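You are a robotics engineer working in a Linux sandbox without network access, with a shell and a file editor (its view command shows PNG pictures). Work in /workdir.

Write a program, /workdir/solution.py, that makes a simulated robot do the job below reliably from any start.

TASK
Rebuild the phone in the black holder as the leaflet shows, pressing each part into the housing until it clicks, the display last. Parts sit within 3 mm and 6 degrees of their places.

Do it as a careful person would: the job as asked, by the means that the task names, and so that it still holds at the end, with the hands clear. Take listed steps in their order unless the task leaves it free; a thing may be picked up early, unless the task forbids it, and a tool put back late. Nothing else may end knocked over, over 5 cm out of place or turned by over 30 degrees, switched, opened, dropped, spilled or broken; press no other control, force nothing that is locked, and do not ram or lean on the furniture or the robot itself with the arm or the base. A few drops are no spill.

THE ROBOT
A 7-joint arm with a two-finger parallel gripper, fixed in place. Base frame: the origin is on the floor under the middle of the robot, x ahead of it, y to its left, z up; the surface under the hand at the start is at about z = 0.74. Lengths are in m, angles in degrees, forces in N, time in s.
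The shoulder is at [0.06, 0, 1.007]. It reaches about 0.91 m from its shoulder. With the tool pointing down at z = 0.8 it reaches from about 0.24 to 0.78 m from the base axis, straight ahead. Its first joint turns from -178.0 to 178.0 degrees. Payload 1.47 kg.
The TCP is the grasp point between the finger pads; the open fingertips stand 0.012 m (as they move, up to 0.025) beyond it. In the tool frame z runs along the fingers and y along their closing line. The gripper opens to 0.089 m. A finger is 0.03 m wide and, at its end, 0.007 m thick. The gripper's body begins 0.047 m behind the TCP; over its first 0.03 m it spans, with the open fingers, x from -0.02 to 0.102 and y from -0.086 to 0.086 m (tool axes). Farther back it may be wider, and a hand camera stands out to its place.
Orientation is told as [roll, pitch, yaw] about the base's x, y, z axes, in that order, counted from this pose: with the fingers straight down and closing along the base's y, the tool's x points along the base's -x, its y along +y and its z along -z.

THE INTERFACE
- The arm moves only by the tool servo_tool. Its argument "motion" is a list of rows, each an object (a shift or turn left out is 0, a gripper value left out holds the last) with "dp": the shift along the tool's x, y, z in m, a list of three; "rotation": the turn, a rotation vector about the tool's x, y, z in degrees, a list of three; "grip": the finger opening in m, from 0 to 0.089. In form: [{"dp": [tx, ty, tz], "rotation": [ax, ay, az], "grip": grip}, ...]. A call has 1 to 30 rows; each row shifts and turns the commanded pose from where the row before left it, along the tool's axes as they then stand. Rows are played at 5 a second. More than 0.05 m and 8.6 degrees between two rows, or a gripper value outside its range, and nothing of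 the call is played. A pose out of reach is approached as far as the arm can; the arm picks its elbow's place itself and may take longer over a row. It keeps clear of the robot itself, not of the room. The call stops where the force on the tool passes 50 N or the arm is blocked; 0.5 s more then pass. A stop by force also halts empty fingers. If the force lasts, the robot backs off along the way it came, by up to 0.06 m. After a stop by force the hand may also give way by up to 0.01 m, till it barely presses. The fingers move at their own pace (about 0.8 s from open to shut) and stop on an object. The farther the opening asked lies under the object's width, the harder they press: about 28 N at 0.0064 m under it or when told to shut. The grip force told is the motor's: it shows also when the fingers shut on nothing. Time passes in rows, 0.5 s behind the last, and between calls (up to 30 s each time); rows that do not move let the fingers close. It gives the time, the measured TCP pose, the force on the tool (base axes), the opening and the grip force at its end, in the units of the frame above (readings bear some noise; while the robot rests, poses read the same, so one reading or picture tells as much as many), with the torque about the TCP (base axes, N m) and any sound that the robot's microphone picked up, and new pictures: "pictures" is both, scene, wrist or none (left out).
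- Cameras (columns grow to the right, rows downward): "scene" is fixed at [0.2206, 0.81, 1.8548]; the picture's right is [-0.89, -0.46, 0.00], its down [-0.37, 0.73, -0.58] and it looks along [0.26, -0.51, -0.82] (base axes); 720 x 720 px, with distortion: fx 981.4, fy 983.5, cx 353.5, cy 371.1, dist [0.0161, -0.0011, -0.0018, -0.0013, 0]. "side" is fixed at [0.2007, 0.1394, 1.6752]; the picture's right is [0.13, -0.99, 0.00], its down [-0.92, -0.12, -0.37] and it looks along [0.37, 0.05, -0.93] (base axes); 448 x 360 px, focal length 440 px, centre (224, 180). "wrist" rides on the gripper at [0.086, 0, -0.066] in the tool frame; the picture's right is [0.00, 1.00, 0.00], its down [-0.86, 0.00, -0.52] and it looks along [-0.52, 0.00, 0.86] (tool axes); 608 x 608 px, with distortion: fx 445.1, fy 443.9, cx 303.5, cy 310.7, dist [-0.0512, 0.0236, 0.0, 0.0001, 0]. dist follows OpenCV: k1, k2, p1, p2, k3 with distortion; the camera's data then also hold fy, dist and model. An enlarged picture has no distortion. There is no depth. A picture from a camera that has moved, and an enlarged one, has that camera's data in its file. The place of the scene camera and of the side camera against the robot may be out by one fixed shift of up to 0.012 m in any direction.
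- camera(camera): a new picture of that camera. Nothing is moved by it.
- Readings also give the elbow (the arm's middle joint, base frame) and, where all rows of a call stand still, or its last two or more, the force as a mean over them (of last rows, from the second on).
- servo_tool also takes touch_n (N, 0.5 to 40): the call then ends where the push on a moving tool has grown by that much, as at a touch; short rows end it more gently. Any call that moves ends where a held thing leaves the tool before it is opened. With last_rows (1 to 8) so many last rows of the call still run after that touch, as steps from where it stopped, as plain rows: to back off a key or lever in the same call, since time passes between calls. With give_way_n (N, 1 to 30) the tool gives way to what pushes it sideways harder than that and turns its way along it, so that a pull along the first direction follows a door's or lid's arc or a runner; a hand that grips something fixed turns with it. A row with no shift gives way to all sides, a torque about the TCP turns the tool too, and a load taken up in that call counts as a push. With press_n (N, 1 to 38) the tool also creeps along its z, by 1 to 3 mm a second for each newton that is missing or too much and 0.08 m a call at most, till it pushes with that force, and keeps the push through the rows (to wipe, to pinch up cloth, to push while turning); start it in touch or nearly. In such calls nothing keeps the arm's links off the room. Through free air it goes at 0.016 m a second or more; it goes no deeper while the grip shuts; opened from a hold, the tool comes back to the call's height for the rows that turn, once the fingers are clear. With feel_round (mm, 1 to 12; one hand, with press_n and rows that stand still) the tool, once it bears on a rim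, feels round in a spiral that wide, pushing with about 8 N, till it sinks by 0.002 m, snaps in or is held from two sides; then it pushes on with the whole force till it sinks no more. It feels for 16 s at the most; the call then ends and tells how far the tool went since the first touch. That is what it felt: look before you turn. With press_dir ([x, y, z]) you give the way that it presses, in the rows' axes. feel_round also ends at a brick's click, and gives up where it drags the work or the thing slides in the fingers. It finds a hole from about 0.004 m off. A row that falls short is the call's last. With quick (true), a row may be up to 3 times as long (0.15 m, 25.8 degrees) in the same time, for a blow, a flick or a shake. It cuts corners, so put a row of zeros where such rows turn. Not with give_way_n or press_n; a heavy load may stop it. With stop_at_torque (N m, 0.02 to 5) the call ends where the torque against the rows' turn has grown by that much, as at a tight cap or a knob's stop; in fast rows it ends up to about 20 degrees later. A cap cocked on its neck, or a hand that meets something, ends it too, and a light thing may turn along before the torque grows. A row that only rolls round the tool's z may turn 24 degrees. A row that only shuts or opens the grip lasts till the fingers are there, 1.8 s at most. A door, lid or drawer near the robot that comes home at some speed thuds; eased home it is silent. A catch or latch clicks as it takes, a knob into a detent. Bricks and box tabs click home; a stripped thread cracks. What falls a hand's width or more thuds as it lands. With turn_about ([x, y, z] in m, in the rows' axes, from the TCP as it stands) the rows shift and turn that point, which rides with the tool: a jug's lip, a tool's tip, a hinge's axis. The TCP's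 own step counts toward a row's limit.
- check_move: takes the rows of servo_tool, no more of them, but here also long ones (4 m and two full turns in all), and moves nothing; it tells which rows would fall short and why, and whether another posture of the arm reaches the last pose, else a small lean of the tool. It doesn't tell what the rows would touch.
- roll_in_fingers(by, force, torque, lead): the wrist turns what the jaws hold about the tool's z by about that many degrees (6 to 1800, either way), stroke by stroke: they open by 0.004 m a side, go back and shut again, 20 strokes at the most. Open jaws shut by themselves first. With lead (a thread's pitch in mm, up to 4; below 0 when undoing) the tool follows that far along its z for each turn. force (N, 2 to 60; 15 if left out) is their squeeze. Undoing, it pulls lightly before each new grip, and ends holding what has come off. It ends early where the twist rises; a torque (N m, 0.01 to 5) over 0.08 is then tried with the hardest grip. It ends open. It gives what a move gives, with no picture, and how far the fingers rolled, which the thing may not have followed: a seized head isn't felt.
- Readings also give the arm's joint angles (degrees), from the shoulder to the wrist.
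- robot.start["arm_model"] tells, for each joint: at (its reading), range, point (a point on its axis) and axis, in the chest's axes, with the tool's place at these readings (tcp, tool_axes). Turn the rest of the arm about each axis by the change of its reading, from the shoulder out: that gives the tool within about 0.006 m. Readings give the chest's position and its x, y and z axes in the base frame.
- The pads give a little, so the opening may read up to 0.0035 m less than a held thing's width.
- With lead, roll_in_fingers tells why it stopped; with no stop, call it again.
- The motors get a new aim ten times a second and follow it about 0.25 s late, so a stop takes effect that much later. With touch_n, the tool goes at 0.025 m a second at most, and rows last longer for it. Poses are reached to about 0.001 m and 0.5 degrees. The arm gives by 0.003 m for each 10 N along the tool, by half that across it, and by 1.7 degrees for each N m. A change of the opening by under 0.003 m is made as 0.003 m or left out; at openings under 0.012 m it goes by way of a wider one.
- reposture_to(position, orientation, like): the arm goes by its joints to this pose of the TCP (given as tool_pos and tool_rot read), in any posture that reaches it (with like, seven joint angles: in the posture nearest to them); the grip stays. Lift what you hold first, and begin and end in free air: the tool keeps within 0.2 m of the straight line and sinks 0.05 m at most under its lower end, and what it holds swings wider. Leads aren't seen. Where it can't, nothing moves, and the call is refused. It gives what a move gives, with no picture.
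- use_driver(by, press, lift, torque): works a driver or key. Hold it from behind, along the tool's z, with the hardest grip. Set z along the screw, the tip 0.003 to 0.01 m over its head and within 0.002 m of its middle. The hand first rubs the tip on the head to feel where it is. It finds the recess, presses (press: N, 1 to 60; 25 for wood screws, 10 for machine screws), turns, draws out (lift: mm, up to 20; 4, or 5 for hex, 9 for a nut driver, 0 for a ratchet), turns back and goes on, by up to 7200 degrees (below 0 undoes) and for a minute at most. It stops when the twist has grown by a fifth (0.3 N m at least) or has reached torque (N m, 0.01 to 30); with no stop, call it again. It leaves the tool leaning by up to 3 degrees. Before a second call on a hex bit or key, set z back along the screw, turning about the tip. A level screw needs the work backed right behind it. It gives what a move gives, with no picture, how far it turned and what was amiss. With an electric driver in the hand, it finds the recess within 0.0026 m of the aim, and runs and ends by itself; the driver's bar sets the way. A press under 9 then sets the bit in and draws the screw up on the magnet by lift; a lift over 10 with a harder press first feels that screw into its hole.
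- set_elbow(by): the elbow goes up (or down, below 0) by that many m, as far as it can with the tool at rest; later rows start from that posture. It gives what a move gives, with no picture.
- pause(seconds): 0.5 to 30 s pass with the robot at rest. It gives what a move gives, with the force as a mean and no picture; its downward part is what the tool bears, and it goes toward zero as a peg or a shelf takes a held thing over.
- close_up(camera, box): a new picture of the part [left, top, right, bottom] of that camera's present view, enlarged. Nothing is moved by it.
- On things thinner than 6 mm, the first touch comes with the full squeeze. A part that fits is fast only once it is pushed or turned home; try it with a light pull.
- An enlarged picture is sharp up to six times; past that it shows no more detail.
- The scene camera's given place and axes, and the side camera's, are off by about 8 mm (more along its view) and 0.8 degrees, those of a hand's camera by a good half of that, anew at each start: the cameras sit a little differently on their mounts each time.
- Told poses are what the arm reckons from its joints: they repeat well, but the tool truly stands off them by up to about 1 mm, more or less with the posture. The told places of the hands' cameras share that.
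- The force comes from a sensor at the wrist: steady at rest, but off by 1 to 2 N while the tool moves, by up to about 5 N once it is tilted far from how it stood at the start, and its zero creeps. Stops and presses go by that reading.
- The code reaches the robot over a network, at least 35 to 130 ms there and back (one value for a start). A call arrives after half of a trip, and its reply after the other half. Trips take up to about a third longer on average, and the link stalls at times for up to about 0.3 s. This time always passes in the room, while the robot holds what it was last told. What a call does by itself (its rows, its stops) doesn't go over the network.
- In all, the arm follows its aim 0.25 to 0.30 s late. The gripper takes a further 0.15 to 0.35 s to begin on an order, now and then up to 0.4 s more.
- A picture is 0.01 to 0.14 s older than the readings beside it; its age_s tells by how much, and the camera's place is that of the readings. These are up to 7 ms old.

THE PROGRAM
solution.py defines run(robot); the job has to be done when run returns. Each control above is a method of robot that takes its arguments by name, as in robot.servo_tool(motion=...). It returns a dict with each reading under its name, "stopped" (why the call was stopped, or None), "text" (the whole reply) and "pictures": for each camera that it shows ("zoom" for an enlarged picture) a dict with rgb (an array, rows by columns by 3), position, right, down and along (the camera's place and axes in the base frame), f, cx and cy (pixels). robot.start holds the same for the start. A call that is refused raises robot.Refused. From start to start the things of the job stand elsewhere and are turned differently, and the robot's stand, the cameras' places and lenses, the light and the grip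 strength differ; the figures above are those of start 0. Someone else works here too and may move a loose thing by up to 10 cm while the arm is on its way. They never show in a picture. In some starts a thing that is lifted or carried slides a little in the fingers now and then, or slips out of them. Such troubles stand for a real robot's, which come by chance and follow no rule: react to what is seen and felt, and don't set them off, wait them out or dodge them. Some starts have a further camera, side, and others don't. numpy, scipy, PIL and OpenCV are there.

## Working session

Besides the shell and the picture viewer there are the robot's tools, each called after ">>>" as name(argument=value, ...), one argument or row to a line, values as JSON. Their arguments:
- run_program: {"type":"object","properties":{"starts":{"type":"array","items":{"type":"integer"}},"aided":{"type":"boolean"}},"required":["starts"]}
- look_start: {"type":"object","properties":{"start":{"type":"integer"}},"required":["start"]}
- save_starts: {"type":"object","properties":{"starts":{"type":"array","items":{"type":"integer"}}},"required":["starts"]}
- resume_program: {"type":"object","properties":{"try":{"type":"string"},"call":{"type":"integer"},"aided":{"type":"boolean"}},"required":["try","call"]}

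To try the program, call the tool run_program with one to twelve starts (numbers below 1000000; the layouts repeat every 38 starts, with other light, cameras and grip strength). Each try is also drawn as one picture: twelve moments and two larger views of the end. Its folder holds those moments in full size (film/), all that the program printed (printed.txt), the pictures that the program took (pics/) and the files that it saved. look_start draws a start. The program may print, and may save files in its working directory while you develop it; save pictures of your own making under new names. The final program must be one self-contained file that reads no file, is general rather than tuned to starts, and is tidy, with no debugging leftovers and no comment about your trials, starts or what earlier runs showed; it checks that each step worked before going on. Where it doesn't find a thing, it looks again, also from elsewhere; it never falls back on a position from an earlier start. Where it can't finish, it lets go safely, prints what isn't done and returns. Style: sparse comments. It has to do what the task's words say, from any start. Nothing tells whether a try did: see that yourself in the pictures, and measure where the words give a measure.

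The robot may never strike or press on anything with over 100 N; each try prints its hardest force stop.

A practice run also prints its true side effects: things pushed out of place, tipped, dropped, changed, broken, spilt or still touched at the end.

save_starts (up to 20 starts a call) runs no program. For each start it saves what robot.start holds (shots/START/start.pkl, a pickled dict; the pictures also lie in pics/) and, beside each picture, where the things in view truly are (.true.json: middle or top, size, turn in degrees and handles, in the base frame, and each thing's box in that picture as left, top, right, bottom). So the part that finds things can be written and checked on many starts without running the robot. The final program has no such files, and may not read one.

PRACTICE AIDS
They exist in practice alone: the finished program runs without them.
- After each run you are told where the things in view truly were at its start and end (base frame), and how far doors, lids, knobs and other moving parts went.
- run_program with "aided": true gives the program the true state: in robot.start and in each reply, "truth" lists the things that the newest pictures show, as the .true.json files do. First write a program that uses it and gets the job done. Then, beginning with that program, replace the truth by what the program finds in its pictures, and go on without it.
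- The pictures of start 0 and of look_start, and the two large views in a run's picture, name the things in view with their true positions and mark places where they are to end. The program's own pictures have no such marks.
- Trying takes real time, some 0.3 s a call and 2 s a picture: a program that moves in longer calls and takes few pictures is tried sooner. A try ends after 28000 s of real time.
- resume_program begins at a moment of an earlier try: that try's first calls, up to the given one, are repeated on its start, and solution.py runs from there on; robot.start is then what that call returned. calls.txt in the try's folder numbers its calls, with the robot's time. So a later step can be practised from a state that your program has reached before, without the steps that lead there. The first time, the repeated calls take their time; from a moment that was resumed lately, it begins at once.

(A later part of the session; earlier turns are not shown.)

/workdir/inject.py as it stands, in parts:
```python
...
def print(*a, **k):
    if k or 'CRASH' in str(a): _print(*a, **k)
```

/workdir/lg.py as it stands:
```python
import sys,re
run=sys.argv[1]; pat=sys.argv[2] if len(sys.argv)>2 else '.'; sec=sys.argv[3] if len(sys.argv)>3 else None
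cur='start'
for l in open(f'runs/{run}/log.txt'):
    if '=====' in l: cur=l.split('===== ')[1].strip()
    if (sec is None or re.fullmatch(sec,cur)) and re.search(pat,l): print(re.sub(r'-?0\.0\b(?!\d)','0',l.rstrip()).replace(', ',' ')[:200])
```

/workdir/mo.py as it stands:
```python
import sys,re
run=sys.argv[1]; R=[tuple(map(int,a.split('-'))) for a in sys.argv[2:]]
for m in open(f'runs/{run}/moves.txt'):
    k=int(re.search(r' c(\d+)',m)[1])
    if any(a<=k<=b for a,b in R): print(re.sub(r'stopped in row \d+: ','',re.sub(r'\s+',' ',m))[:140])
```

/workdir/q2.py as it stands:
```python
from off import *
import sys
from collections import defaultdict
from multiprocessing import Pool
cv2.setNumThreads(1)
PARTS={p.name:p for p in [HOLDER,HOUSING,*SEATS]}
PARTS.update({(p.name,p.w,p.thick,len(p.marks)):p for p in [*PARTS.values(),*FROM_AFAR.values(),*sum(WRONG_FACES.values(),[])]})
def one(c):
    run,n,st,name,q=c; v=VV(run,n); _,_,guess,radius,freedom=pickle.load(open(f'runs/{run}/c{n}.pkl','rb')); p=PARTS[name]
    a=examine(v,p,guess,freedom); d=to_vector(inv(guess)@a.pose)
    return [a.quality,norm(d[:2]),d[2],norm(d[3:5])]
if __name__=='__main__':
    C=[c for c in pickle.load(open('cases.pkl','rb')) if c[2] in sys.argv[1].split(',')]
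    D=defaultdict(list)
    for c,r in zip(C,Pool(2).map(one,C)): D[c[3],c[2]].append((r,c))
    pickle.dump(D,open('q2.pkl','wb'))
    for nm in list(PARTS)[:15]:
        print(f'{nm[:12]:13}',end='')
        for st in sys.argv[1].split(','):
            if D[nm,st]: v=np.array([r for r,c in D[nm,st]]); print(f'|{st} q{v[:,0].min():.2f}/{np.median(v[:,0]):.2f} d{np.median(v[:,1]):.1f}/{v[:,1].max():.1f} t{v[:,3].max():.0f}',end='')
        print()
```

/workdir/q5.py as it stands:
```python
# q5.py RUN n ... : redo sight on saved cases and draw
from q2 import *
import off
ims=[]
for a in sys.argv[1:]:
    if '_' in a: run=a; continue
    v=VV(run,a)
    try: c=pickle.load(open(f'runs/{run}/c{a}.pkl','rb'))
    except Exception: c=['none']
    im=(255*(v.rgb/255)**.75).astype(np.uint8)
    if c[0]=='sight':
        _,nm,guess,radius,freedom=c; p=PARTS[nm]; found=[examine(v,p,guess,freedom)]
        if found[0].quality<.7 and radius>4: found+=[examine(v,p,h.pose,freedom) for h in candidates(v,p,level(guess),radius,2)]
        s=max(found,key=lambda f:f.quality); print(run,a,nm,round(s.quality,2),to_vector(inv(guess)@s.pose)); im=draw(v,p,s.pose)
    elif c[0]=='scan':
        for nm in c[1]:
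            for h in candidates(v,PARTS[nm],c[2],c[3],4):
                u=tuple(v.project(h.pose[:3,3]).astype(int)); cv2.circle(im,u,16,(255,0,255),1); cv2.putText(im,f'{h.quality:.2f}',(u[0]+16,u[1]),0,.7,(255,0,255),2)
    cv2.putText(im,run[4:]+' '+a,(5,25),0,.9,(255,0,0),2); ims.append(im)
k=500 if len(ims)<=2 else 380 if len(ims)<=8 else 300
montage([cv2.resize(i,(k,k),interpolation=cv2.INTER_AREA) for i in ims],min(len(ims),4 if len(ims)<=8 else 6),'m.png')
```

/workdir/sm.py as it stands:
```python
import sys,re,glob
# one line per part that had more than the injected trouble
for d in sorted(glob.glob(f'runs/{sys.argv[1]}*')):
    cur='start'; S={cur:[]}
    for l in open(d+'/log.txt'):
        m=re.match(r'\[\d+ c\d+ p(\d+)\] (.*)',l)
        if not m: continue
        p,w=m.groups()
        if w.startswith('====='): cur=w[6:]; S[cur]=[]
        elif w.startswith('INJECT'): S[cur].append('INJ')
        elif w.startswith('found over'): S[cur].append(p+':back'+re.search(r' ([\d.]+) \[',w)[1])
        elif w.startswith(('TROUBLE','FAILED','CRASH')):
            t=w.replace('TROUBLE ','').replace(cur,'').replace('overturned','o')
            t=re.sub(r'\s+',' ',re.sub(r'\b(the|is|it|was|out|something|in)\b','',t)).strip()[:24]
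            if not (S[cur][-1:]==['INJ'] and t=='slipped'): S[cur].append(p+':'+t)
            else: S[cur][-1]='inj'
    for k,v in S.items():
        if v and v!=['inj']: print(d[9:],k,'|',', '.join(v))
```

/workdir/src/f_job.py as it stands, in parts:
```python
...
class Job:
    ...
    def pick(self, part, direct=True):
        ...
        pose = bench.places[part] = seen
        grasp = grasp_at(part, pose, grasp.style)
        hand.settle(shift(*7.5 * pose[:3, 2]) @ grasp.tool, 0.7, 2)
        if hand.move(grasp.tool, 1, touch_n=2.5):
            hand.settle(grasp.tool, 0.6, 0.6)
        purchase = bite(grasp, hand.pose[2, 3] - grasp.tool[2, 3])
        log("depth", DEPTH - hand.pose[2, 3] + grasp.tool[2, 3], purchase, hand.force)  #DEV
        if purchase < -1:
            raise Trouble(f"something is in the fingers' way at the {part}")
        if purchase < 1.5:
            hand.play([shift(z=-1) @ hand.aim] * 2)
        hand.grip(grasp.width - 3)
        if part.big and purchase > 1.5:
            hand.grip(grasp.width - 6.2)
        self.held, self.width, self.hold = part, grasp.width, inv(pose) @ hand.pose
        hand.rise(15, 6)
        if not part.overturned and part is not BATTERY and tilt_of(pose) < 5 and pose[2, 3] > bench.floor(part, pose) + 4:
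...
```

```bash
cd /workdir && python - <<'E'
p=open('sm.py').read()
p=p.replace("print(d[9:],k,'|',', '.join(v))","print(d[9:],k,'|',', '.join(g[0]+(f' x{len(g)}' if len(g)>1 else '') for g in [list(g) for _,g in __import__('itertools').groupby(v,lambda x:x.split(':')[-1])]).replace(\"fingers' way at\",'way').replace('not where seen','gone'))")
open('sm.py','w').write(p)
E
python sm.py 031
```

```text
start10 housing | inj, 35:slipped x3, 47:way, 49:slipped x2, 57:way x7, 71:slipped, 75:way x5, 83:FAILED a step kept faili
start12 housing | inj, 37:misplaced, 39:slipped
start12 vibration motor | inj, 127:misplaced, 129:way, 131:slipped, 139:back11, 140:o gone, 167:back11, 169:o slipped, 196:back11, 197:o gone, 226:back11, 226:hand did not get where g, 228:o slipped, 236:back11, 236:hand did not get where g x4, 237:o gone, 248:back11, 248:hand did not get where g x6, 248:FAILED a step kept faili
start13 battery | 75:gone, inj
start13 selfie camera | inj, 93:misplaced, 100:back4.6, 102:o slipped, 113:back4.6, 115:o slipped, 125:back10, 126:o gone, 137:back4.6, 139:o slipped, 150:back10, 151:o gone, 161:back4.6, 161:hand did not get where g, 162:o gone, 205:back4.6, 205:hand did not get where g x11, 205:FAILED a step kept faili
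start13 earpiece | inj, 219:misplaced x17, 343:no longer where, 345:slipped, 345:FAILED a step kept faili
start13 main camera | inj, 357:misplaced x10, 469:FAILED a step kept faili
start13 motor bracket | 535:gone, inj, 547:way
start13 link cover | inj, 561:slipped
start13 display | inj, 582:slipped x19, 654:FAILED a step kept faili
start15 earpiece | inj, 84:misplaced
start15 loudspeaker | inj, 137:misplaced, 146:back20, 147:o gone, 157:back20, 171:back4.6
start15 display link | inj, 223:hand did not get where g x19, 223:FAILED a step kept faili
start15 link cover | inj, 282:slipped x3
start15 display | inj, 308:way x19, 344:FAILED a step kept faili
```

```bash
cd /workdir && f(){ python lg.py $1 'depth|plan|TROUB' "$2" | sed "s/$2//; s/something is in the fingers//" | sed -n "$3" | cut -c1-100; }; f 031_start10 housing 6,17p; f 031_start13 display 6,12p; f 031_start15 display 6,12p;  python q5.py 031_start10 33 35 031_start13 580 582 031_start15 306 308
```

```text
[132 c95 p34] plan  [198.59 [90 27.0 54 0 10]] [685.44 -9.17 756.38 -18.19 -18.03 -88.67]
[140 c101 p35] depth 4.19 3.54 [0.62 0.49 2.64]
[144 c104 p35] TROUBLE the  slipped out
[152 c110 p37] plan  [220.83 [90 0 54 0 10]] [685.03 -3.93 755.1 -16.18 -15.93 -88.63]
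[157 c113 p38] plan  [219.45 [90 0 54 0 10]] [685.47 -4.59 755.15 -16.23 -15.91 -88.65]
[170 c122 p39] depth 3.74 3.09 [0.44 0.1 5.94]
[174 c125 p39] TROUBLE the  slipped out
[183 c132 p41] plan  [249.34 [90 -27.0 60 0 10]] [684.81 0.54 754.21 -14.59 -14.4 -88.95]
[190 c136 p42] plan  [249.1 [90 -27.0 60 0 10]] [685.48 -0.06 754.24 -14.83 -14.57 -88.97]
[200 c144 p43] depth 3.77 3.3 [0.7 1.08 5.2]
[204 c147 p43] TROUBLE the  slipped out
[211 c153 p45] plan  [273.84 [90 -27.0 -24 0 10]] [684.92 4.36 753.59 -13.88 -13.45 -90.12]
[3356 c2437 p581] plan  [86.95 [90 0 18 1 10]] [134.15 -582.42 743.66 8.77 -0.17 173.26]
[3368 c2446 p582] depth 1.67 -0.05 [-0.3 0.6 -0.3]
[3372 c2449 p582] TROUBLE the  slipped out
[3379 c2456 p584] plan  [109.91 [90 -27.0 0 1 10]] [131.98 -582.19 743.01 7.21 -2.14 172.25]
[3384 c2459 p585] plan  [89.85 [90 -18.0 0 1 10]] [132.16 -582.28 743.85 9.19 -0.21 172.29]
[3390 c2464 p586] depth 2.74 0.84 [-0.3 0.4 -0.3]
[3394 c2467 p586] TROUBLE the  slipped out
[1973 c1357 p307] plan  [408.94 [90 0 12 1 10]] [642.75 3.79 739.86 0 0 -92.71]
[1998 c1374 p308] depth -5.58 -7.4 [-1.4 1.1 5.2]
[1998 c1374 p308] TROUBLE ' way at the 
[2000 c1376 p308] plan  [444.12 [90 -27.0 0 1 10]] [642.32 3.83 739.46 -0.29 -0.43 -92.55]
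[2004 c1380 p309] plan  [420.57 [90 -27.0 0 1 10]] [642.7 3.34 739.86 0 0 -92.69]
[2024 c1394 p310] depth -5.31 -7.21 [-0.2 0.7 4.6]
[2024 c1394 p310] TROUBLE ' way at the 
031_start10 33 ('housing', 60, 5.2, 11) 0.92 [ -2.69   0.53   5.58  -0.12 -22.99   0.04]
031_start10 35 ('housing', 60, 5.2, 11) 0.74 [-0.07  0.11 -0.03  0.01  0.08 -0.01]
031_start13 580 ('display', 60, 4.6, 3) 0.92 [-1.36  1.26 -7.92 -1.11 -3.34 -1.46]
031_start13 582 ('display', 60, 4.6, 3) 0.74 [-0.22  0.04  0.19 -0.    0.14 -0.  ]
031_start15 306 ('display', 60, 4.6, 3) 0.89 [  2.7    1.56 -12.1   -0.82  -2.28  -2.56]
031_start15 308 ('display', 60, 4.6, 3) 0.68 [-0.01 -0.44 -0.41  0.08 -0.44  0.14]
```

View /workdir/m.png

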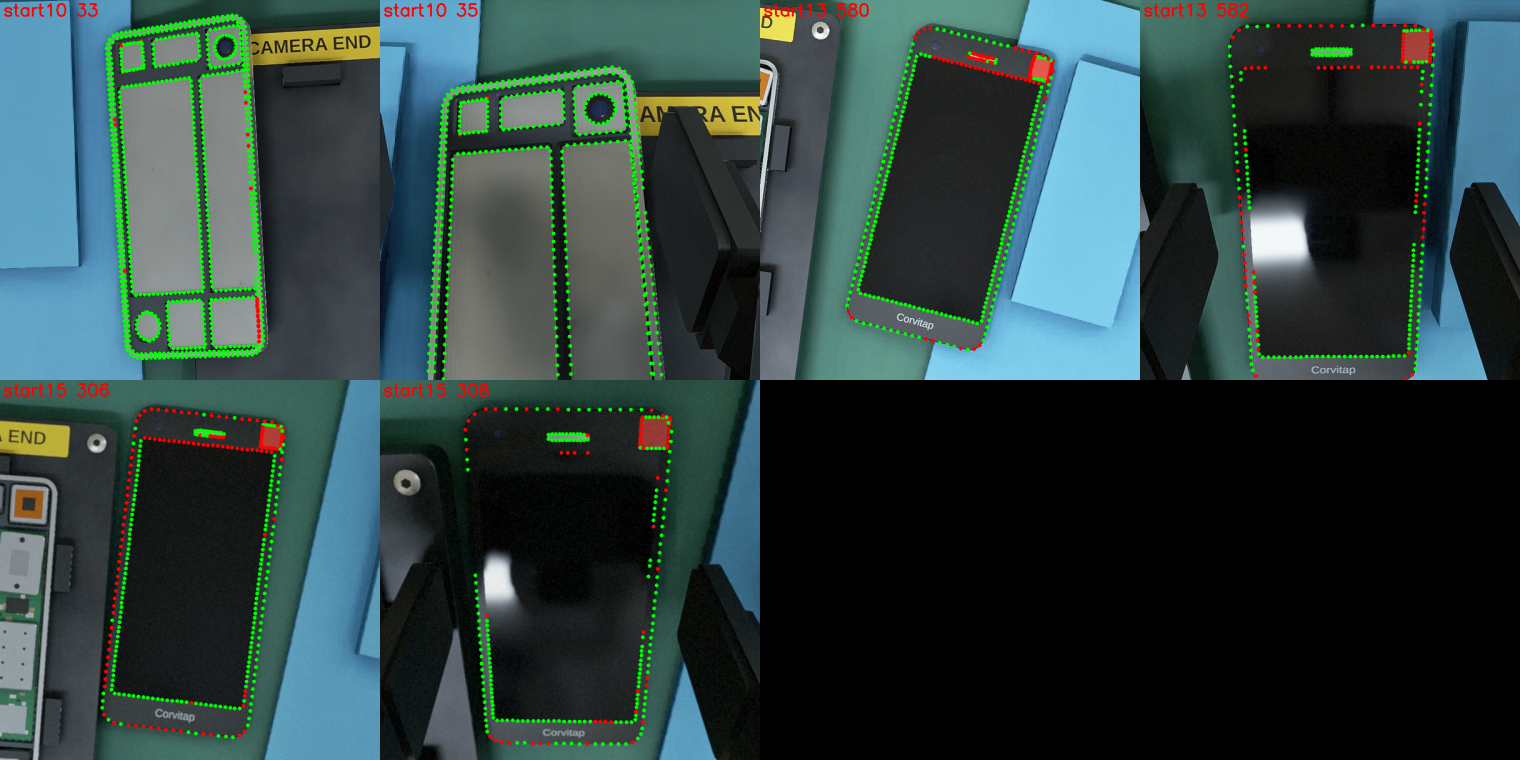

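```bash
cd /workdir && python lg.py 031_start15 'plan|TROUB|found' 'display link' | sed -n 4,7p | cut -c1-110; c=$(python lg.py 031_start15 'TROUB' 'display link' | sed -n 2p | sed 's/.* c\([0-9]*\) .*/\1/'); python mo.py 031_start15 $((c-2))-$((c+6)); python mo.py 031_start13 2446-2449;  python lg.py 031_start12 'found' 'vibration motor' | cut -c1-110 | sed 's/vibration motor//'; python lg.py 031_start13 'found' 'selfie camera' | cut -c1-110| sed 's/selfie camera//'; python q5.py 031_start12 127 129 131 132 031_start13 93 94 75 535
```

```text
[1238 c909 p223] found display link 2 [890.07 34.15 750.51 0 0 -100.64]
[1238 c909 p223] plan display link [125.33 [90 0 36 1 10]] [890.07 34.15 750.51 0 0 -100.64]
[1248 c912 p223] TROUBLE the hand did not get where it was going
[1250 c914 p223] plan display link [163.92 [90 0.5 36 1 10]] [890.07 34.15 750.51 0 0 -100.64]
[1241.5 c910] [720.8 57.5 832.2] tip 805.22 tw -16 F [0.3 0.8 0.8] g 44.8 0.1 [ 32 36 -26 112 11 2 15] 
[1242.8 c911] [720.9 59.4 831. ] tip 804.02 tw -16 F [-0.2 1. 0.6] g 44.8 0.1 [ 26 34 -22 112 -10 2 32] 
[1247.9 c912] [822.2 45.5 833. ] tip 805.88 tw -14 F [-1.3 1.2 1.8] g 44.8 1.2 [ 13 49 -12 83 -7 14 25] the force on the tool changed by as 
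[1248.7 c913] [822.1 45.6 846.7] tip 819.63 tw -14 F [-0.1 0.6 0.5] g 44.8 0.0 [ 13 48 -12 83 -7 15 24] 
[1250.5 c914] [822.2 45.7 846.9] tip 821.66 tw -14 F [-0.08 0.55 0.73] g 59.8 0.1 [ 13 48 -12 83 -7 15 24] 
[1252.4 c915] [720.5 57.9 837.1] tip 810.03 tw -16 F [-0.1 0.6 0.7] g 44.8 0.0 [ 25 33 -22 112 -10 2 32] 
[1257.6 c916] [823.5 44.8 835.7] tip 808.66 tw -14 F [-2.1 0. 0.9] g 44.8 0.0 [ 13 49 -12 82 -7 15 24] the force on the tool changed by as m
[1258.4 c917] [823.9 45.6 851.9] tip 824.79 tw -14 F [0. 0.6 0.6] g 44.8 0.0 [ 13 47 -12 83 -7 16 24] 
[1260.2 c918] [824. 45.2 852.4] tip 827.07 tw -14 F [0.02 0.56 0.68] g 59.5 0.1 [ 13 47 -12 83 -7 16 24] 
[3367.7 c2446] [ 136. -587.1 770.6] tip 744.94 tw -13 F [-0.3 0.6 -0.3] g 70.0 0.1 [-61 34 -20 115 -1 18 20] the force on the tool changed b
[3368.9 c2447] [ 136.2 -587.3 770.5] tip 744.84 tw -13 F [-0.3 0.4 1.1] g 70.0 0.4 [-61 34 -20 115 -1 18 20] 
[3370.5 c2448] [ 132.1 -586.8 772.8] tip 744.72 tw -13 F [-2.97 3.22 5.22] g 58.8 4.1 [-61 33 -21 115 -1 19 20] 
[3371.7 c2449] [ 136.2 -587.7 784.2] tip 756.3 tw -13 F [-0.6 0.1 -1. ] g 57.1 0.2 [-61 32 -21 115 -1 20 20] 
[682 c515 p120] found  4.2 [662.29 -68.87 748.01 0 0 -90.14]
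[778 c588 p139] found overturned  11 [793.87 -1.94 747.53 0 0 -90.23]
[810 c628 p167] found overturned  11 [792.28 -7.53 750.48 2.11 14.47 -86.67]
[846 c672 p196] found overturned  11 [789.37 -1.62 764.41 -12.49 -3.56 -92.86]
[880 c714 p226] found overturned  11 [789.29 -24.48 763.2 -3.16 6.01 -89.12]
[921 c743 p236] found overturned  11 [918.09 -94.65 763.27 -0.92 16.35 -94.9]
[972 c780 p248] found overturned  11 [943.86 -88.6 752.77 -6.55 12.74 -98.97]
[468 c347 p100] found overturned  4.6 [244.42 -606.9 762.12 5.74 -2.08 89.94]
[500 c375 p113] found overturned  4.6 [244.1 -610.8 766.73 13.12 -17.35 85.5]
[534 c404 p125] found overturned  10 [222.72 -574.49 762.96 -17.76 -10.43 -177.48]
[560 c425 p137] found overturned  4.6 [244.43 -613.55 754.16 0 0 87.38]
[600 c461 p150] found overturned  10 [284.96 -726.03 757.82 0 0 168.08]
[624 c483 p161] found overturned  4.6 [369.66 -775.45 752.41 -6.74 36.45 -104.66]
[681 c549 p205] found overturned  4.6 [380.06 -806.71 742.41 -7.53 21.27 -103.73]
031_start12 127 ('vibration motor', 11, 4.2, 1) 0.55 [ 3.13 -3.58  0.    0.   -0.   -0.  ]
031_start12 129 ('vibration motor', 11, 4.2, 1) 0.55 [ 0.68 -2.48  0.   -0.    0.   -0.  ]
031_start12 131 ('vibration motor', 11, 4.2, 1) 1.0 [-0.29 -0.01  0.   -0.   -0.   -0.  ]
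031_start13 93 ('selfie camera', 10, 4.6, 0) 0.45 [ 0.26 -0.33  0.    0.    0.   -0.35]
031_start13 75 ('battery', 32, 4.6, 2) 0.03 [11.7  -5.25 11.56  4.46 -1.47 -5.57]
031_start13 535 ('motor bracket', 32, 0.8, 3) 0.43 [  6.58  11.7    0.05  -0.    -0.   -79.42]
```

View /workdir/m.png

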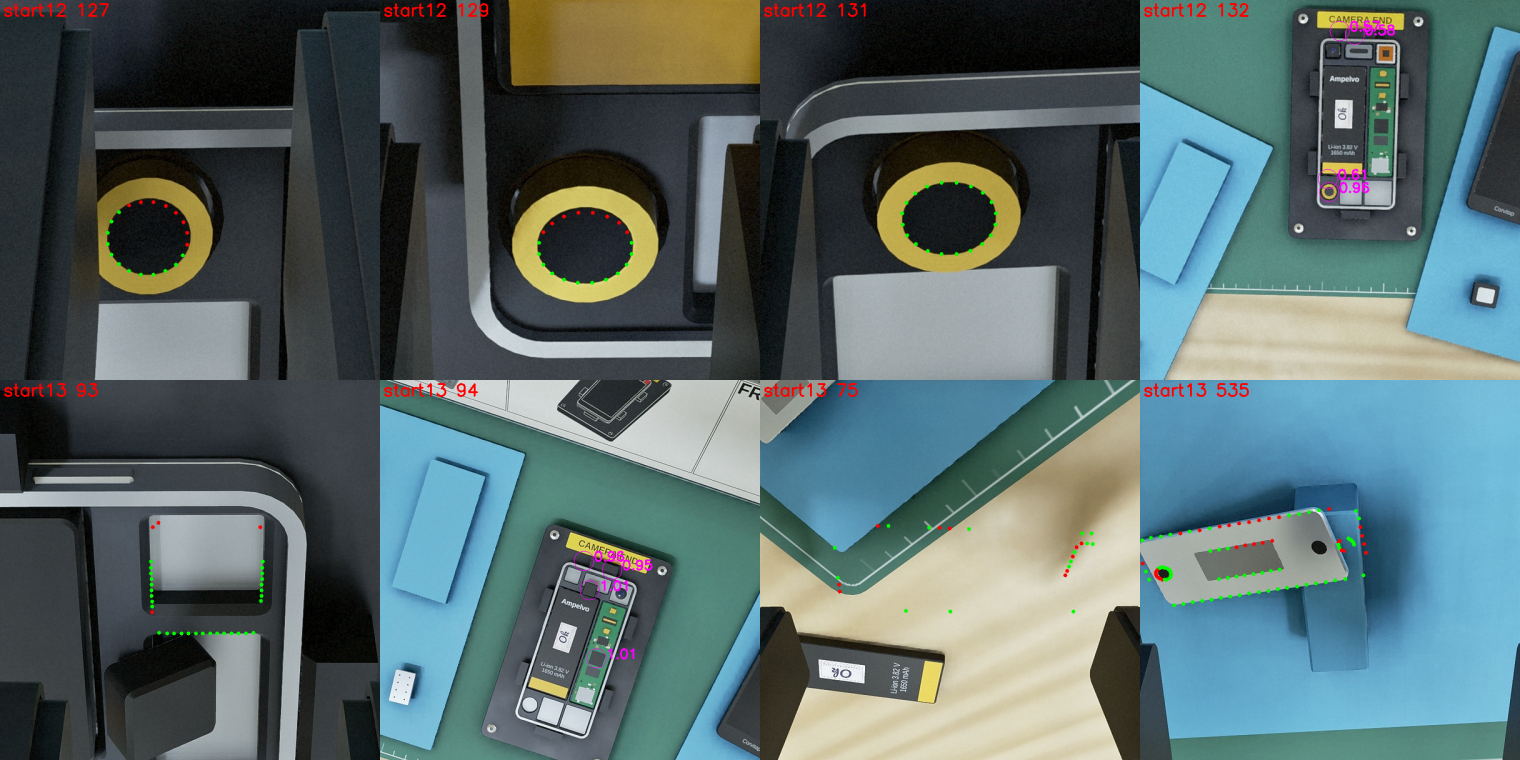

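```bash
cd /workdir && wc -l src/*.py && cat src/a_geom.py src/b_parts.py
```

```text
   86 src/a_geom.py
  139 src/b_parts.py
  241 src/c_view.py
  169 src/d_hand.py
  354 src/e_bench.py
  407 src/f_job.py
 1396 total
"""Rebuilds the phone in its holder. Lengths are in mm, angles in degrees, poses are 4x4 matrices."""
import copy
import itertools
from collections import namedtuple

import cv2
import numpy as np
from scipy.optimize import least_squares
from scipy.spatial.transform import Rotation


class Trouble(Exception):
    """A step did not work."""


class Lost(Trouble):
    """A search of the whole bench found nothing."""


# ---------------------------------------------------------------- geometry

def shift(x=0.0, y=0.0, z=0.0):
    pose = np.eye(4)
    pose[:3, 3] = x, y, z
    return pose


def turn(x=0.0, y=0.0, z=0.0):
    pose = np.eye(4)
    pose[:3, :3] = cv2.Rodrigues(np.radians([x, y, z], dtype=float))[0]
    return pose


def from_vector(v):
    return shift(*v[:3]) @ turn(*v[3:6])


def to_vector(pose):
    return np.r_[pose[:3, 3], Rotation.from_matrix(pose[:3, :3]).as_rotvec(degrees=True)]


def inv(pose):
    out = np.eye(4)
    out[:3, :3] = pose[:3, :3].T
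    out[:3, 3] = -pose[:3, 3] @ pose[:3, :3]
    return out


def apply(pose, points):
    return np.asarray(points, float) @ pose[:3, :3].T + pose[:3, 3]


def norm(v):
    return np.linalg.norm(v, axis=-1)


def wrap(angle, period=360.0):
    return (angle + period / 2) % period - period / 2


def heading(v):
    return np.degrees(np.arctan2(v[1], v[0]))


def yaw_of(pose):
    return heading(pose[:2, 0])


def tilt_of(pose):
    return np.degrees(np.arccos(min(1.0, abs(pose[2, 2]))))


def lying(x, y, z, yaw):
    return shift(x, y, z) @ turn(z=yaw)


def gap(a, b):
    """Distance and angle between two poses."""
    v = to_vector(inv(a) @ b)
    return norm(v[:3]), norm(v[3:])


def lattice(*axes):
    return np.stack(np.meshgrid(*axes, indexing="ij"), -1).reshape(-1, len(axes)).astype(float)


# ---------------------------------------------------------------- the parts

COLOURS = {
    "black": (30, 30, 32), "grey": (95, 95, 105), "silver": (160, 160, 162), "gold": (190, 150, 35),
    "orange": (175, 85, 15), "green": (15, 85, 40), "navy": (25, 55, 135), "red": (190, 35, 30),
    "lens": (35, 45, 95),
}
# Hue, its spread and the least saturation.
HUES = {"gold": (48, 12, 0.5), "orange": (27, 11, 0.5), "green": (145, 20, 0.55), "navy": (230, 11, 0.45),
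        "red": (2, 12, 0.5), "blue": (203, 11, 0.36), "lens": (230, 14, 0.36)}

# A rounded rectangle on a part's top at height z; a pocket also has the height of its rim.
Mark = namedtuple("Mark", "colour x y w h r z rim", defaults=(None,))


def outline(x, y, w, h, r, step):
    """Points and outward normals along a rounded rectangle."""
    points, normals = [], []
    for k in range(4):
        n = np.array([np.cos(k * np.pi / 2), np.sin(k * np.pi / 2)]).round()
        t = np.array([-n[1], n[0]])
        out, half = abs(n) @ [w / 2, h / 2], abs(t) @ [w / 2, h / 2] - r
        count = int(round(2 * half / step))
        for s in (np.arange(count) + 0.5) / max(count, 1) * 2 - 1:
            points.append(n * out + t * half * s)
            normals.append(n)
        count = int(round(r * np.pi / 2 / step))
        for a in (np.arange(count) + 0.5) / max(count, 1) * np.pi / 2:
            normals.append(n * np.cos(a) + t * np.sin(a))
            points.append(n * (out - r) + t * half + r * normals[-1])
    return np.array(points) + [x, y], np.array(normals)


def outside_by(points, x, y, w, h, r):
    """Signed distance of points from a rounded rectangle."""
    q = abs(points[..., :2] - [x, y]) - [w / 2 - r, h / 2 - r]
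    return norm(np.maximum(q, 0)) + np.minimum(q.max(-1), 0) - r


class Part:
    """A part's look. Its frame lies in the middle of its underside, y toward the phone's camera end."""

    def __init__(self, name, size, colour, marks, period=360, use_outline=False, overturned=False):
        self.name, self.colour, self.period, self.overturned = name, colour, period, overturned
        self.w, self.h, self.thick, self.r = size
        self.marks = [Mark(*m) for m in marks]
        self.radius = np.hypot(self.w, self.h) / 2
        self.big, self.thin = self.h > 60, self.thick < 3
        rows = []
        for i, m in enumerate(self.marks):
            points, normals = outline(*m[1:6], min((m.w + m.h) / 14, 2.0))
            under = [u.colour for u in self.marks[:i] if outside_by(np.array(m[1:3]), *u[1:6]) < 0]
            contrast = np.subtract(COLOURS[(under or [colour])[-1]], COLOURS[m.colour]) + 1
            rows += [[*p, *n, m.rim or m.z, m.z, *contrast / norm(contrast), i] for p, n in zip(points, normals)]
        if use_outline:
            points, normals = outline(0, 0, self.w, self.h, self.r, min((self.w + self.h) / 30, 3.0))
            rows += [[*p, *n, 0.4, self.thick - (0.4 if self.big else 0.12), 0, 0, 0, -1] for p, n in zip(points, normals)]
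        # x, y, normal, height seen from outside and from inside, colour step going out, mark number
        self.edges = np.array(rows)

    def __repr__(self):
        return self.name

    def corners(self, pose, margin=0.0):
        x, y = self.w / 2 + margin, self.h / 2 + margin
        return apply(pose, lattice([-x, x], [-y, y], [0, self.thick]))


HOLDER = Part("holder", (103.3, 175.2, 14.4, 5.8), "black", [
    ("gold", 0, 80, 66.2, 12.2, 0.6, 14),
    *[("silver", x, y, 7.2, 7.2, 3.6, 15.1) for x in (-44, 44) for y in (-80, 80)],
    *[("black", x, y, 2.4, 2.4, 1.2, 16) for x in (-44, 44) for y in (-80, 80)]], use_outline=True)
HOUSING = Part("housing", (60, 128, 5.2, 6), "black", [
    ("silver", 0, 0, 60, 128, 6.1, 5.2), ("black", 0, 0, 56.6, 124.6, 4.4, 5.2),
    ("silver", -11.3, 2.5, 32.66, 82.66, 0.6, 1.2, 3.1), ("silver", 17.7, 2.5, 19.66, 82.66, 0.6, 1.2, 3.1),
    ("silver", -20.5, 55, 10.66, 10.66, 0.6, 1.2, 3.1), ("silver", -1, 55, 20.66, 10.66, 0.6, 1.2, 3.1),
    ("silver", 19.5, 53.5, 14.66, 14.66, 0.6, 1.2, 3.1), ("silver", -21, -51.5, 11.6, 11.6, 5.8, 1.2, 3.1),
    ("silver", -4, -51.5, 16.66, 18.66, 0.6, 1.2, 3.1), ("silver", 17, -51.5, 20.66, 18.66, 0.6, 1.2, 3.1),
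    ("black", 19.5, 53.5, 8.9, 8.9, 4.45, 1.2)])
BOARD = Part("main board", (19, 82, 2.4, 1), "green", [
    ("silver", 0, -33, 13, 11, 0.4, 2.6), ("black", 0, -14, 11, 7, 0.3, 2.5), ("black", 0, -3, 11, 11, 0.3, 2.5),
    ("black", 0, 11.5, 9, 6, 0.3, 2.5), ("black", 0, 28, 12, 5, 0.3, 2.45), ("gold", 0, 28, 10, 1.5, 0.3, 2.45),
    ("gold", 0, 19.75, 5, 4, 1.4, 4.2), ("gold", 0, 36.25, 5, 4, 1.4, 4.2)], use_outline=True)
BATTERY = Part("battery", (32, 82, 4.6, 1.5), "black", [
    ("gold", 0, -36, 30, 8, 0.4, 4.65), ("silver", 0, 5, 13.1, 21.1, 0.4, 4.65)], use_outline=True)
SELFIE = Part("selfie camera", (10, 10, 4.6, 1), "black", [], 90, use_outline=True)
EARPIECE = Part("earpiece", (20, 10, 4.6, 1.5), "grey", [("black", 0, 0, 14, 3.5, 1.7, 4.7)], 180)
CAMERA = Part("main camera", (14, 14, 4.8, 1.5), "silver", [
    ("orange", 0, 0, 11, 11, 0.3, 4.9), ("black", 0, 0, 5, 5, 0.3, 4.9)], 90)
MOTOR = Part("vibration motor", (11, 11, 4.2, 5.5), "gold", [("black", 0, 0, 7.3, 7.3, 3.65, 4.3)], 0)
CHARGER = Part("charging module", (16, 18, 4.2, 1), "navy", [
    ("gold", 0, 5.5, 10, 2, 0.3, 4.3), ("silver", 0, -5.2, 8.4, 7.6, 0.8, 4.3)])
SPEAKER = Part("loudspeaker", (20, 18, 4.6, 1.8), "black", [("silver", 0, 0, 13, 11, 1.8, 4.7)], 180)
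LINK = Part("display link", (15, 9, 2, 0.8), "orange", [("gold", 0, 0, 11, 5, 0.3, 2.1)], 180)
SHIELD = Part("shield can", (16, 26, 2.6, 1), "silver", [
    ("black", x, y, 1.2, 1.2, 0.6, 2.7) for x in (-4, 4) for y in (-9, -3, 3, 9)], 180)
BRACKET = Part("motor bracket", (32, 12, 0.8, 1.6), "silver", [
    ("silver", 0, 0, 13.4, 5.05, 0.2, 0.85), *[("black", x, 0, 2.2, 2.2, 1.1, 0.9) for x in (-13.5, 13.5)]], 180, use_outline=True)
COVER = Part("link cover", (17, 23, 0.8, 1.6), "silver", [
    ("silver", 0, 0, 7.15, 9.7, 0.2, 0.85), *[("black", 0, y, 2.2, 2.2, 1.1, 0.9) for y in (-9, 9)]], 180, use_outline=True)
DISPLAY = Part("display", (60, 128, 4.6, 7), "black", [
    ("black", 0, 0, 54, 104, 0.4, 4.65), ("red", 25, 58, 8, 9, 0.4, 4.7),
    ("silver", 0, 56.5, 12, 1.8, 0.9, 4.7)], use_outline=True)
# The lens shows its colour only while the fingers don't shade it.
FROM_AFAR = {SELFIE: Part(SELFIE.name, (10, 10, 4.6, 1), "black", [("lens", 0, 0, 3.8, 3.8, 1.9, 4.9)], 90, use_outline=True)}

# The leaflet's order, with each part's place in the housing.
SEATS = {
    BOARD: (17.7, 2.5, 1.2), BATTERY: (-11.3, 2.5, 1.2),
    SELFIE: (-20.5, 55, 1.2), EARPIECE: (-1, 55, 1.2), CAMERA: (19.5, 53.5, 1.2),
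    MOTOR: (-21, -51.5, 1.2), CHARGER: (-4, -51.5, 1.2), SPEAKER: (17, -51.5, 1.2),
    LINK: (17.7, 30.5, 3.6), SHIELD: (17.7, -5.5, 3.6),
    BRACKET: (-11, -51.5, 5.4), COVER: (17.7, 30.5, 5.6),
    DISPLAY: (0, 0, 5.2),
}


def wrong_faces(part):
    """The plain looks of a narrow part that lies upside down or stands on an edge."""
    sizes = [(part.w, part.h, part.thick, part.r)] * (part.w < 40)
    sizes += [(a, part.thick, b, 0.4) for a, b in {(part.w, part.h), (part.h, part.w)} if not (part.thin or part.big)]
    return [Part(f"overturned {part}", size, part.colour, [], 180 * (size[3] < size[0] / 2), use_outline=True, overturned=True)
            for size in sizes]


WRONG_FACES = {part: wrong_faces(part) for part in [HOUSING, *SEATS]}


def assembly(parts):
    """The look of the housing with these parts in it."""
    whole = copy.copy(HOUSING)
    for part in parts:
        x, y, z = SEATS[part]
        bare = outside_by(whole.edges, x, y, part.w, part.h, part.r) > 1.2
        marks = part.edges[part.edges[:, 9] >= 0] + [x, y, 0, 0, z, z, 0, 0, 0, 0]
        whole.edges = np.r_[whole.edges[bare], marks]
    return whole
```

```bash
cd /workdir && cat src/c_view.py
```

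```text
# ---------------------------------------------------------------- pictures

class View:
    """A picture with its camera; mount corrects the told place of the camera and gain its colour cast."""

    def __init__(self, picture, mount=np.eye(4), gain=1.0):
        self.rgb = np.ascontiguousarray(np.minimum(picture["rgb"] * gain, 255), np.float32)
        self.told = shift(*np.multiply(picture["position"], 1000.0))
        axes = np.array([picture["right"], picture["down"], picture["along"]], float).T
        self.told[:3, :3] = Rotation.from_matrix(axes).as_matrix()
        self.pose = self.told @ mount
        self.f = np.array([picture["f"], picture.get("fy", picture["f"])], float)
        self.centre = np.array([picture["cx"], picture["cy"]]) - 0.5
        self.dist = picture.get("dist")
        self.clear = np.ones(self.rgb.shape[:2], np.uint8)
        self.blurred = {}

    def project(self, points):
        c = apply(inv(self.pose), points)
        xy = np.clip(c[..., :2] / np.maximum(c[..., 2:], 1.0), -2, 2)
        if self.dist is not None:
            k1, k2, p1, p2, k3 = self.dist
            x, y = xy[..., 0], xy[..., 1]
            r2 = x * x + y * y
            g = 1 + r2 * (k1 + r2 * (k2 + r2 * k3))
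            xy = np.stack([x * g + 2 * p1 * x * y + p2 * (r2 + 2 * x * x), y * g + p1 * (r2 + 2 * y * y) + 2 * p2 * x * y], -1)
        return xy * self.f + self.centre

    def scale_at(self, points):
        """Pixels to the mm."""
        return self.f[0] / np.maximum(apply(inv(self.pose), points)[..., 2], 1.0)

    def at_height(self, pose, z):
        """The pose moved along the line of sight."""
        ray = pose[:3, 3] - self.pose[:3, 3]
        return shift(*ray / ray[2] * (z - pose[2, 3])) @ pose

    def covered(self, corners):
        hull = cv2.convexHull(self.project(corners).round().astype(np.int32))
        return cv2.fillConvexPoly(np.zeros_like(self.clear), hull, 1)

    def hide(self, corners):
        self.clear &= 1 - self.covered(corners)

    def sample(self, uv, blur):
        """Colours at a 2-D array of picture points, and whether they can be seen."""
        blur = max(round(blur * 2) / 2, 0.5)
        if blur not in self.blurred:
            self.blurred[blur] = cv2.GaussianBlur(self.rgb, (0, 0), blur)
        uv = uv.astype(np.float32)
        return (cv2.remap(self.blurred[blur], uv, None, cv2.INTER_LINEAR, borderMode=cv2.BORDER_REPLICATE),
                cv2.remap(self.clear, uv, None, cv2.INTER_NEAREST) > 0)


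Edges = namedtuple("Edges", "view index points found across seen")


def find_edges(view, part, pose, reach):
    """Looks for each of the part's edges within reach of where this pose puts it."""
    e = part.edges
    eye = apply(inv(pose), view.pose[:3, 3])
    points = np.c_[e[:, :2], np.where(((eye[:2] - e[:, :2]) * e[:, 2:4]).sum(1) > 0, e[:, 4], e[:, 5])]
    normals = np.c_[e[:, 2:4], np.zeros(len(e))]
    uv = view.project(apply(pose, points))
    along = view.project(apply(pose, points + 0.1 * np.cross([0, 0, 1], normals))) - uv
    along /= np.maximum(norm(along), 1e-9)[:, None]
    across = along[:, ::-1] * [-1, 1]
    scale = view.scale_at(apply(pose, points))
    half = max(reach * np.median(scale), 3.0)
    offsets = np.linspace(-half, half, 21)
    step = offsets[1] - offsets[0]
    line = uv[:, None] + offsets[:, None] * across[:, None]
    colours, clear = zip(*[view.sample(line + k * max(step, 1.5) * along[:, None], min(max(0.7 * step, 1.0), 3.0)) for k in (-1, 0, 1)])
    slope = np.gradient(np.mean(colours, 0), axis=1) / min(step, 1.4)
    strength = np.where(e[:, 9:] < 0, norm(slope), (slope * e[:, None, 6:9]).sum(-1))
    rows = np.arange(len(e))
    best = np.argmax((strength * clear[1] * (1 - 0.5 * (offsets / half) ** 2))[:, 1:-1], 1) + 1
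    before, peak, after = (strength[rows, best + k] for k in (-1, 0, 1))
    exact = offsets[best] + step * np.clip(0.5 * (after - before) / np.maximum(2 * peak - before - after, 1e-6), -1, 1)
    seen = clear[1][:, 6:15].all(1)
    good = seen & (peak > 2.5)
    found = uv + exact[:, None] * across
    return Edges(view, rows[good], points[good], found[good], (across / scale[:, None])[good], seen)


def misfit(edges, pose):
    return ((edges.view.project(apply(pose, edges.points)) - edges.found) * edges.across).sum(1)


Fit = namedtuple("Fit", "pose agreement visible edges")

# How far a pose may stray from the guess, in the part's axes: three shifts and three turns.
LEVEL = (9, 9, 0.001, 0.001, 0.001, 20)
RAISED = (9, 9, 9, 0.001, 0.001, 20)
FREE = (9, 9, 9, 20, 20, 20)


def fit_pose(views, part, guess, freedom=LEVEL, reach=1.2):
    """Fits the part's edges to the pictures; agreement is the share of the edges in sight that match."""
    freedom = np.array(freedom, float)
    if part.period == 0:
        freedom[5] = 0.001
    x = np.zeros(6)
    grain = max(0.06, 0.7 / max(v.scale_at(guess[:3, 3]) for v in views))
    for reach in np.geomspace(reach, 0.35, 3 if reach < 2 else 5):
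        edges = [find_edges(v, part, guess @ from_vector(x), reach) for v in views]

        def errors(at):
            return np.concatenate([misfit(e, guess @ from_vector(at)) for e in edges])

        r = errors(x)
        jac = np.stack([(errors(x + d) - r) / 0.01 for d in np.eye(6) * 0.01], 1)
        move = np.zeros(6)
        for spread in np.geomspace(max(reach / 2, grain), max(reach / 6, grain), 6):
            weight = 1 / (1 + ((r + jac @ move) / spread) ** 2) ** 2 / (3 * spread) ** 2
            move = -np.linalg.solve(jac.T * weight @ jac + np.diag(freedom ** -2), jac.T @ (weight * r) + x / freedom ** 2)
        x += move
    seen = sum(e.seen.sum() for e in edges)
    agreement = (abs(errors(x)) < 2 * grain).sum() / max(seen, 1)
    return Fit(guess @ from_vector(x), agreement, seen / len(part.edges) / len(views), edges)


def support(fit):
    return fit.agreement * fit.visible


def grid_on(plane, width, height, scale):
    """Points of a plane as the pixels of a picture from above."""
    xs = (np.arange(2 * int(width * scale / 2) + 1) - int(width * scale / 2)) / scale
    ys = (np.arange(2 * int(height * scale / 2) + 1) - int(height * scale / 2)) / scale
    x, y = np.meshgrid(xs, -ys)
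    return apply(plane, np.stack([x, y, 0 * x], -1))


def from_above(view, plane, width, height, scale):
    points = grid_on(plane, width, height, scale)
    return (*view.sample(view.project(points), 0.4 * view.scale_at(plane[:3, 3]) / scale), points)


def ramp(value, zero, one):
    return np.clip((value - zero) / (one - zero), 0, 1)


def likeness(rgb, scale=1.0):
    """For each colour, how well each pixel shows it. Glare makes black grey and bright colours pale."""
    hue, sat, val = cv2.split(cv2.cvtColor(rgb, cv2.COLOR_RGB2HSV))
    plain = ramp(sat + 0.15 * ramp(abs(hue - 40), 25, 15), 0.40, 0.28)
    around = cv2.morphologyEx(val, cv2.MORPH_CLOSE, np.ones((2 * int(4.5 * scale) + 1,) * 2, np.uint8))
    like = {"black": np.maximum(ramp(val, 140, 70), ramp(val / (around + 1), 0.8, 0.6)) * ramp((sat - 0.2) * val, 14, 5),
            "silver": plain * ramp(val, 60, 85), "grey": plain * ramp(val, 35, 55) * ramp(val, 220, 170)}
    sat = sat * (1 + 0.6 * ramp(val, 180, 255))
    for name, (centre, spread, least) in HUES.items():
        like[name] = ramp(abs(wrap(hue - centre)), spread + 6, spread) * ramp(sat, least - 0.14, least) * ramp(val, 25, 45)
    slope = np.hypot(*map(norm, np.gradient(cv2.GaussianBlur(rgb, (0, 0), 0.3 * scale), 1 / scale, axis=(0, 1))))
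    like["smooth"] = np.float32(ramp(slope / (val + 25), 0.16, 0.08))
    like["edgeless"] = cv2.erode(like["smooth"], np.ones((2, 2), np.uint8))
    return like


def probes(part, scale):
    """Points on the part for each look that it should have there."""
    points = grid_on(np.eye(4), part.w, part.h, 2 * scale)[..., :2].reshape(-1, 2)
    inside = -outside_by(points, 0, 0, part.w, part.h, part.r)
    areas = {part.colour: inside * scale > 0.7, "smooth": (inside > 1.6) & part.overturned}
    for mark in part.marks:
        distance = outside_by(points, *mark[1:6]) * scale
        areas = {colour: area & (distance > 0.7) for colour, area in areas.items()}
        if min(mark.w, mark.h) * scale > 4.5:
            areas[mark.colour] = areas.get(mark.colour, False) | (distance < -0.7)
    chance = np.random.default_rng(0)
    return {colour: chance.permutation(points[area])[:60 if colour == part.colour else 30]
            for colour, area in areas.items() if area.sum() > 12}


Sighting = namedtuple("Sighting", "quality pose")


def search(view, part, guess, radius, yaws, scale, count=1, apart=0.6):
    """The poses near the guess that best show the part's colours; apart is how much its outline counts."""
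    size = 2 * (radius + part.radius) + 12 / scale
    rgb, clear, points = from_above(view, guess @ shift(z=part.thick), size, size, scale)
    like = {colour: np.where(clear, image, np.float32(0.25)) for colour, image in likeness(rgb, scale).items()}
    areas = probes(part, min(scale, view.scale_at(guess[:3, 3])))
    rim = outline(0, 0, part.w, part.h, part.r, (part.w + part.h) / 16)[0]
    places = apply(inv(guess), points)[..., :2].reshape(-1, 2)
    window = np.ones((int(2 * part.radius * scale),) * 2, np.uint8)
    hopeful = np.min([cv2.dilate(like[colour], window) for colour in areas], 0).ravel() > 0.5
    index = np.union1d(np.flatnonzero(hopeful & (abs(places).max(1) <= radius)), [len(places) // 2])

    def share(colour, offsets, yaw):
        steps = (offsets @ turn(z=yaw)[:2, :2].T * scale).round().astype(int) @ [1, -len(clear)]
        return sum(like[colour].take(index + step) for step in steps) / len(steps)

    scores = np.array([(1 - apart * share("edgeless", rim, yaw))
                       * np.prod([share(*area, yaw) + 0.01 for area in areas.items()], 0) ** (1 / len(areas)) for yaw in yaws])
    best, hits = scores.max(0), []
    for _ in range(count):
        near = norm(places[index] - places[index[best.argmax()]]) < min(part.w, part.h) / 2
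        rows, columns = np.nonzero(scores[:, near] >= best.max() - 0.01)
        yaw = yaws[scores[:, best.argmax()].argmax()]
        yaw += np.median(np.clip(wrap(np.take(yaws, rows) - yaw, part.period or 360), -10, 10))
        hits.append(Sighting(best.max(), guess @ lying(*places[index[near]][columns].mean(0), 0, yaw)))
        best[near] = 0
    return hits


def candidates(view, part, guess, radius, count):
    step = 5 if part.big else 10
    yaws = np.arange(0, max(part.period, 1), step) - part.period // (2 * step) * step
    scale = np.clip(36 / part.radius, 0.6, 2)
    return [hit for hit in search(view, part, guess, radius, yaws, scale, count) if hit.quality > 0.25]


def fit_leaning(view, part, guess, rise):
    """Fits a part that may lean, and lie higher or lower than guessed by about rise, from many first poses."""
    chance, best = np.random.default_rng(0), Fit(guess, 0, 0, None)
    spread = np.array([1, 1, 0, min(18, 600 / part.h), min(18, 600 / part.w), 2])
    freedom = (*FREE[:2], rise, *FREE[3:])
    for k in range(40 if part.big else 10):
        start = (best.pose if k % 2 else guess) @ from_vector(chance.normal(0, spread / (1 + k % 2)))
        start = view.at_height(start, start[2, 3] + chance.normal(0, rise / (1 + k % 2)))
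        fit = fit_pose([view], part, fit_pose([view], part, start, freedom, 3 if part.big else 2).pose, freedom)
        best = max(best, fit, key=support)
        if best.agreement > 0.9 or k > 9 and not 0.3 < best.agreement < 0.75:
            break
    return best


def examine(view, part, guess, freedom):
    """Fits the part from a rough pose; the quality tells how well both edges and colours match."""
    scale = min(64 / part.radius, 4)
    pose = search(view, part, guess, 4, np.arange(-6, 7, 2) if part.period else [0], scale)[0].pose
    starts = [pose, guess] + [fit_pose([view], part, pose, first, 4).pose for first in (RAISED, freedom) if part.big]
    fit = max((fit_pose([view], part, start, freedom) for start in starts), key=support)
    if fit.agreement < 0.75 and (freedom != LEVEL or part.thin):
        other = fit_leaning(view, part, pose, freedom[2])
        if support(other) > support(fit) and (part.big or other.agreement > 0.85):
            fit = other
    colours = search(view, part, fit.pose, 0, [0], scale, apart=0)[0].quality
    return Sighting(fit.agreement * min(2 * fit.visible, 1) * colours ** 0.5, fit.pose)
```

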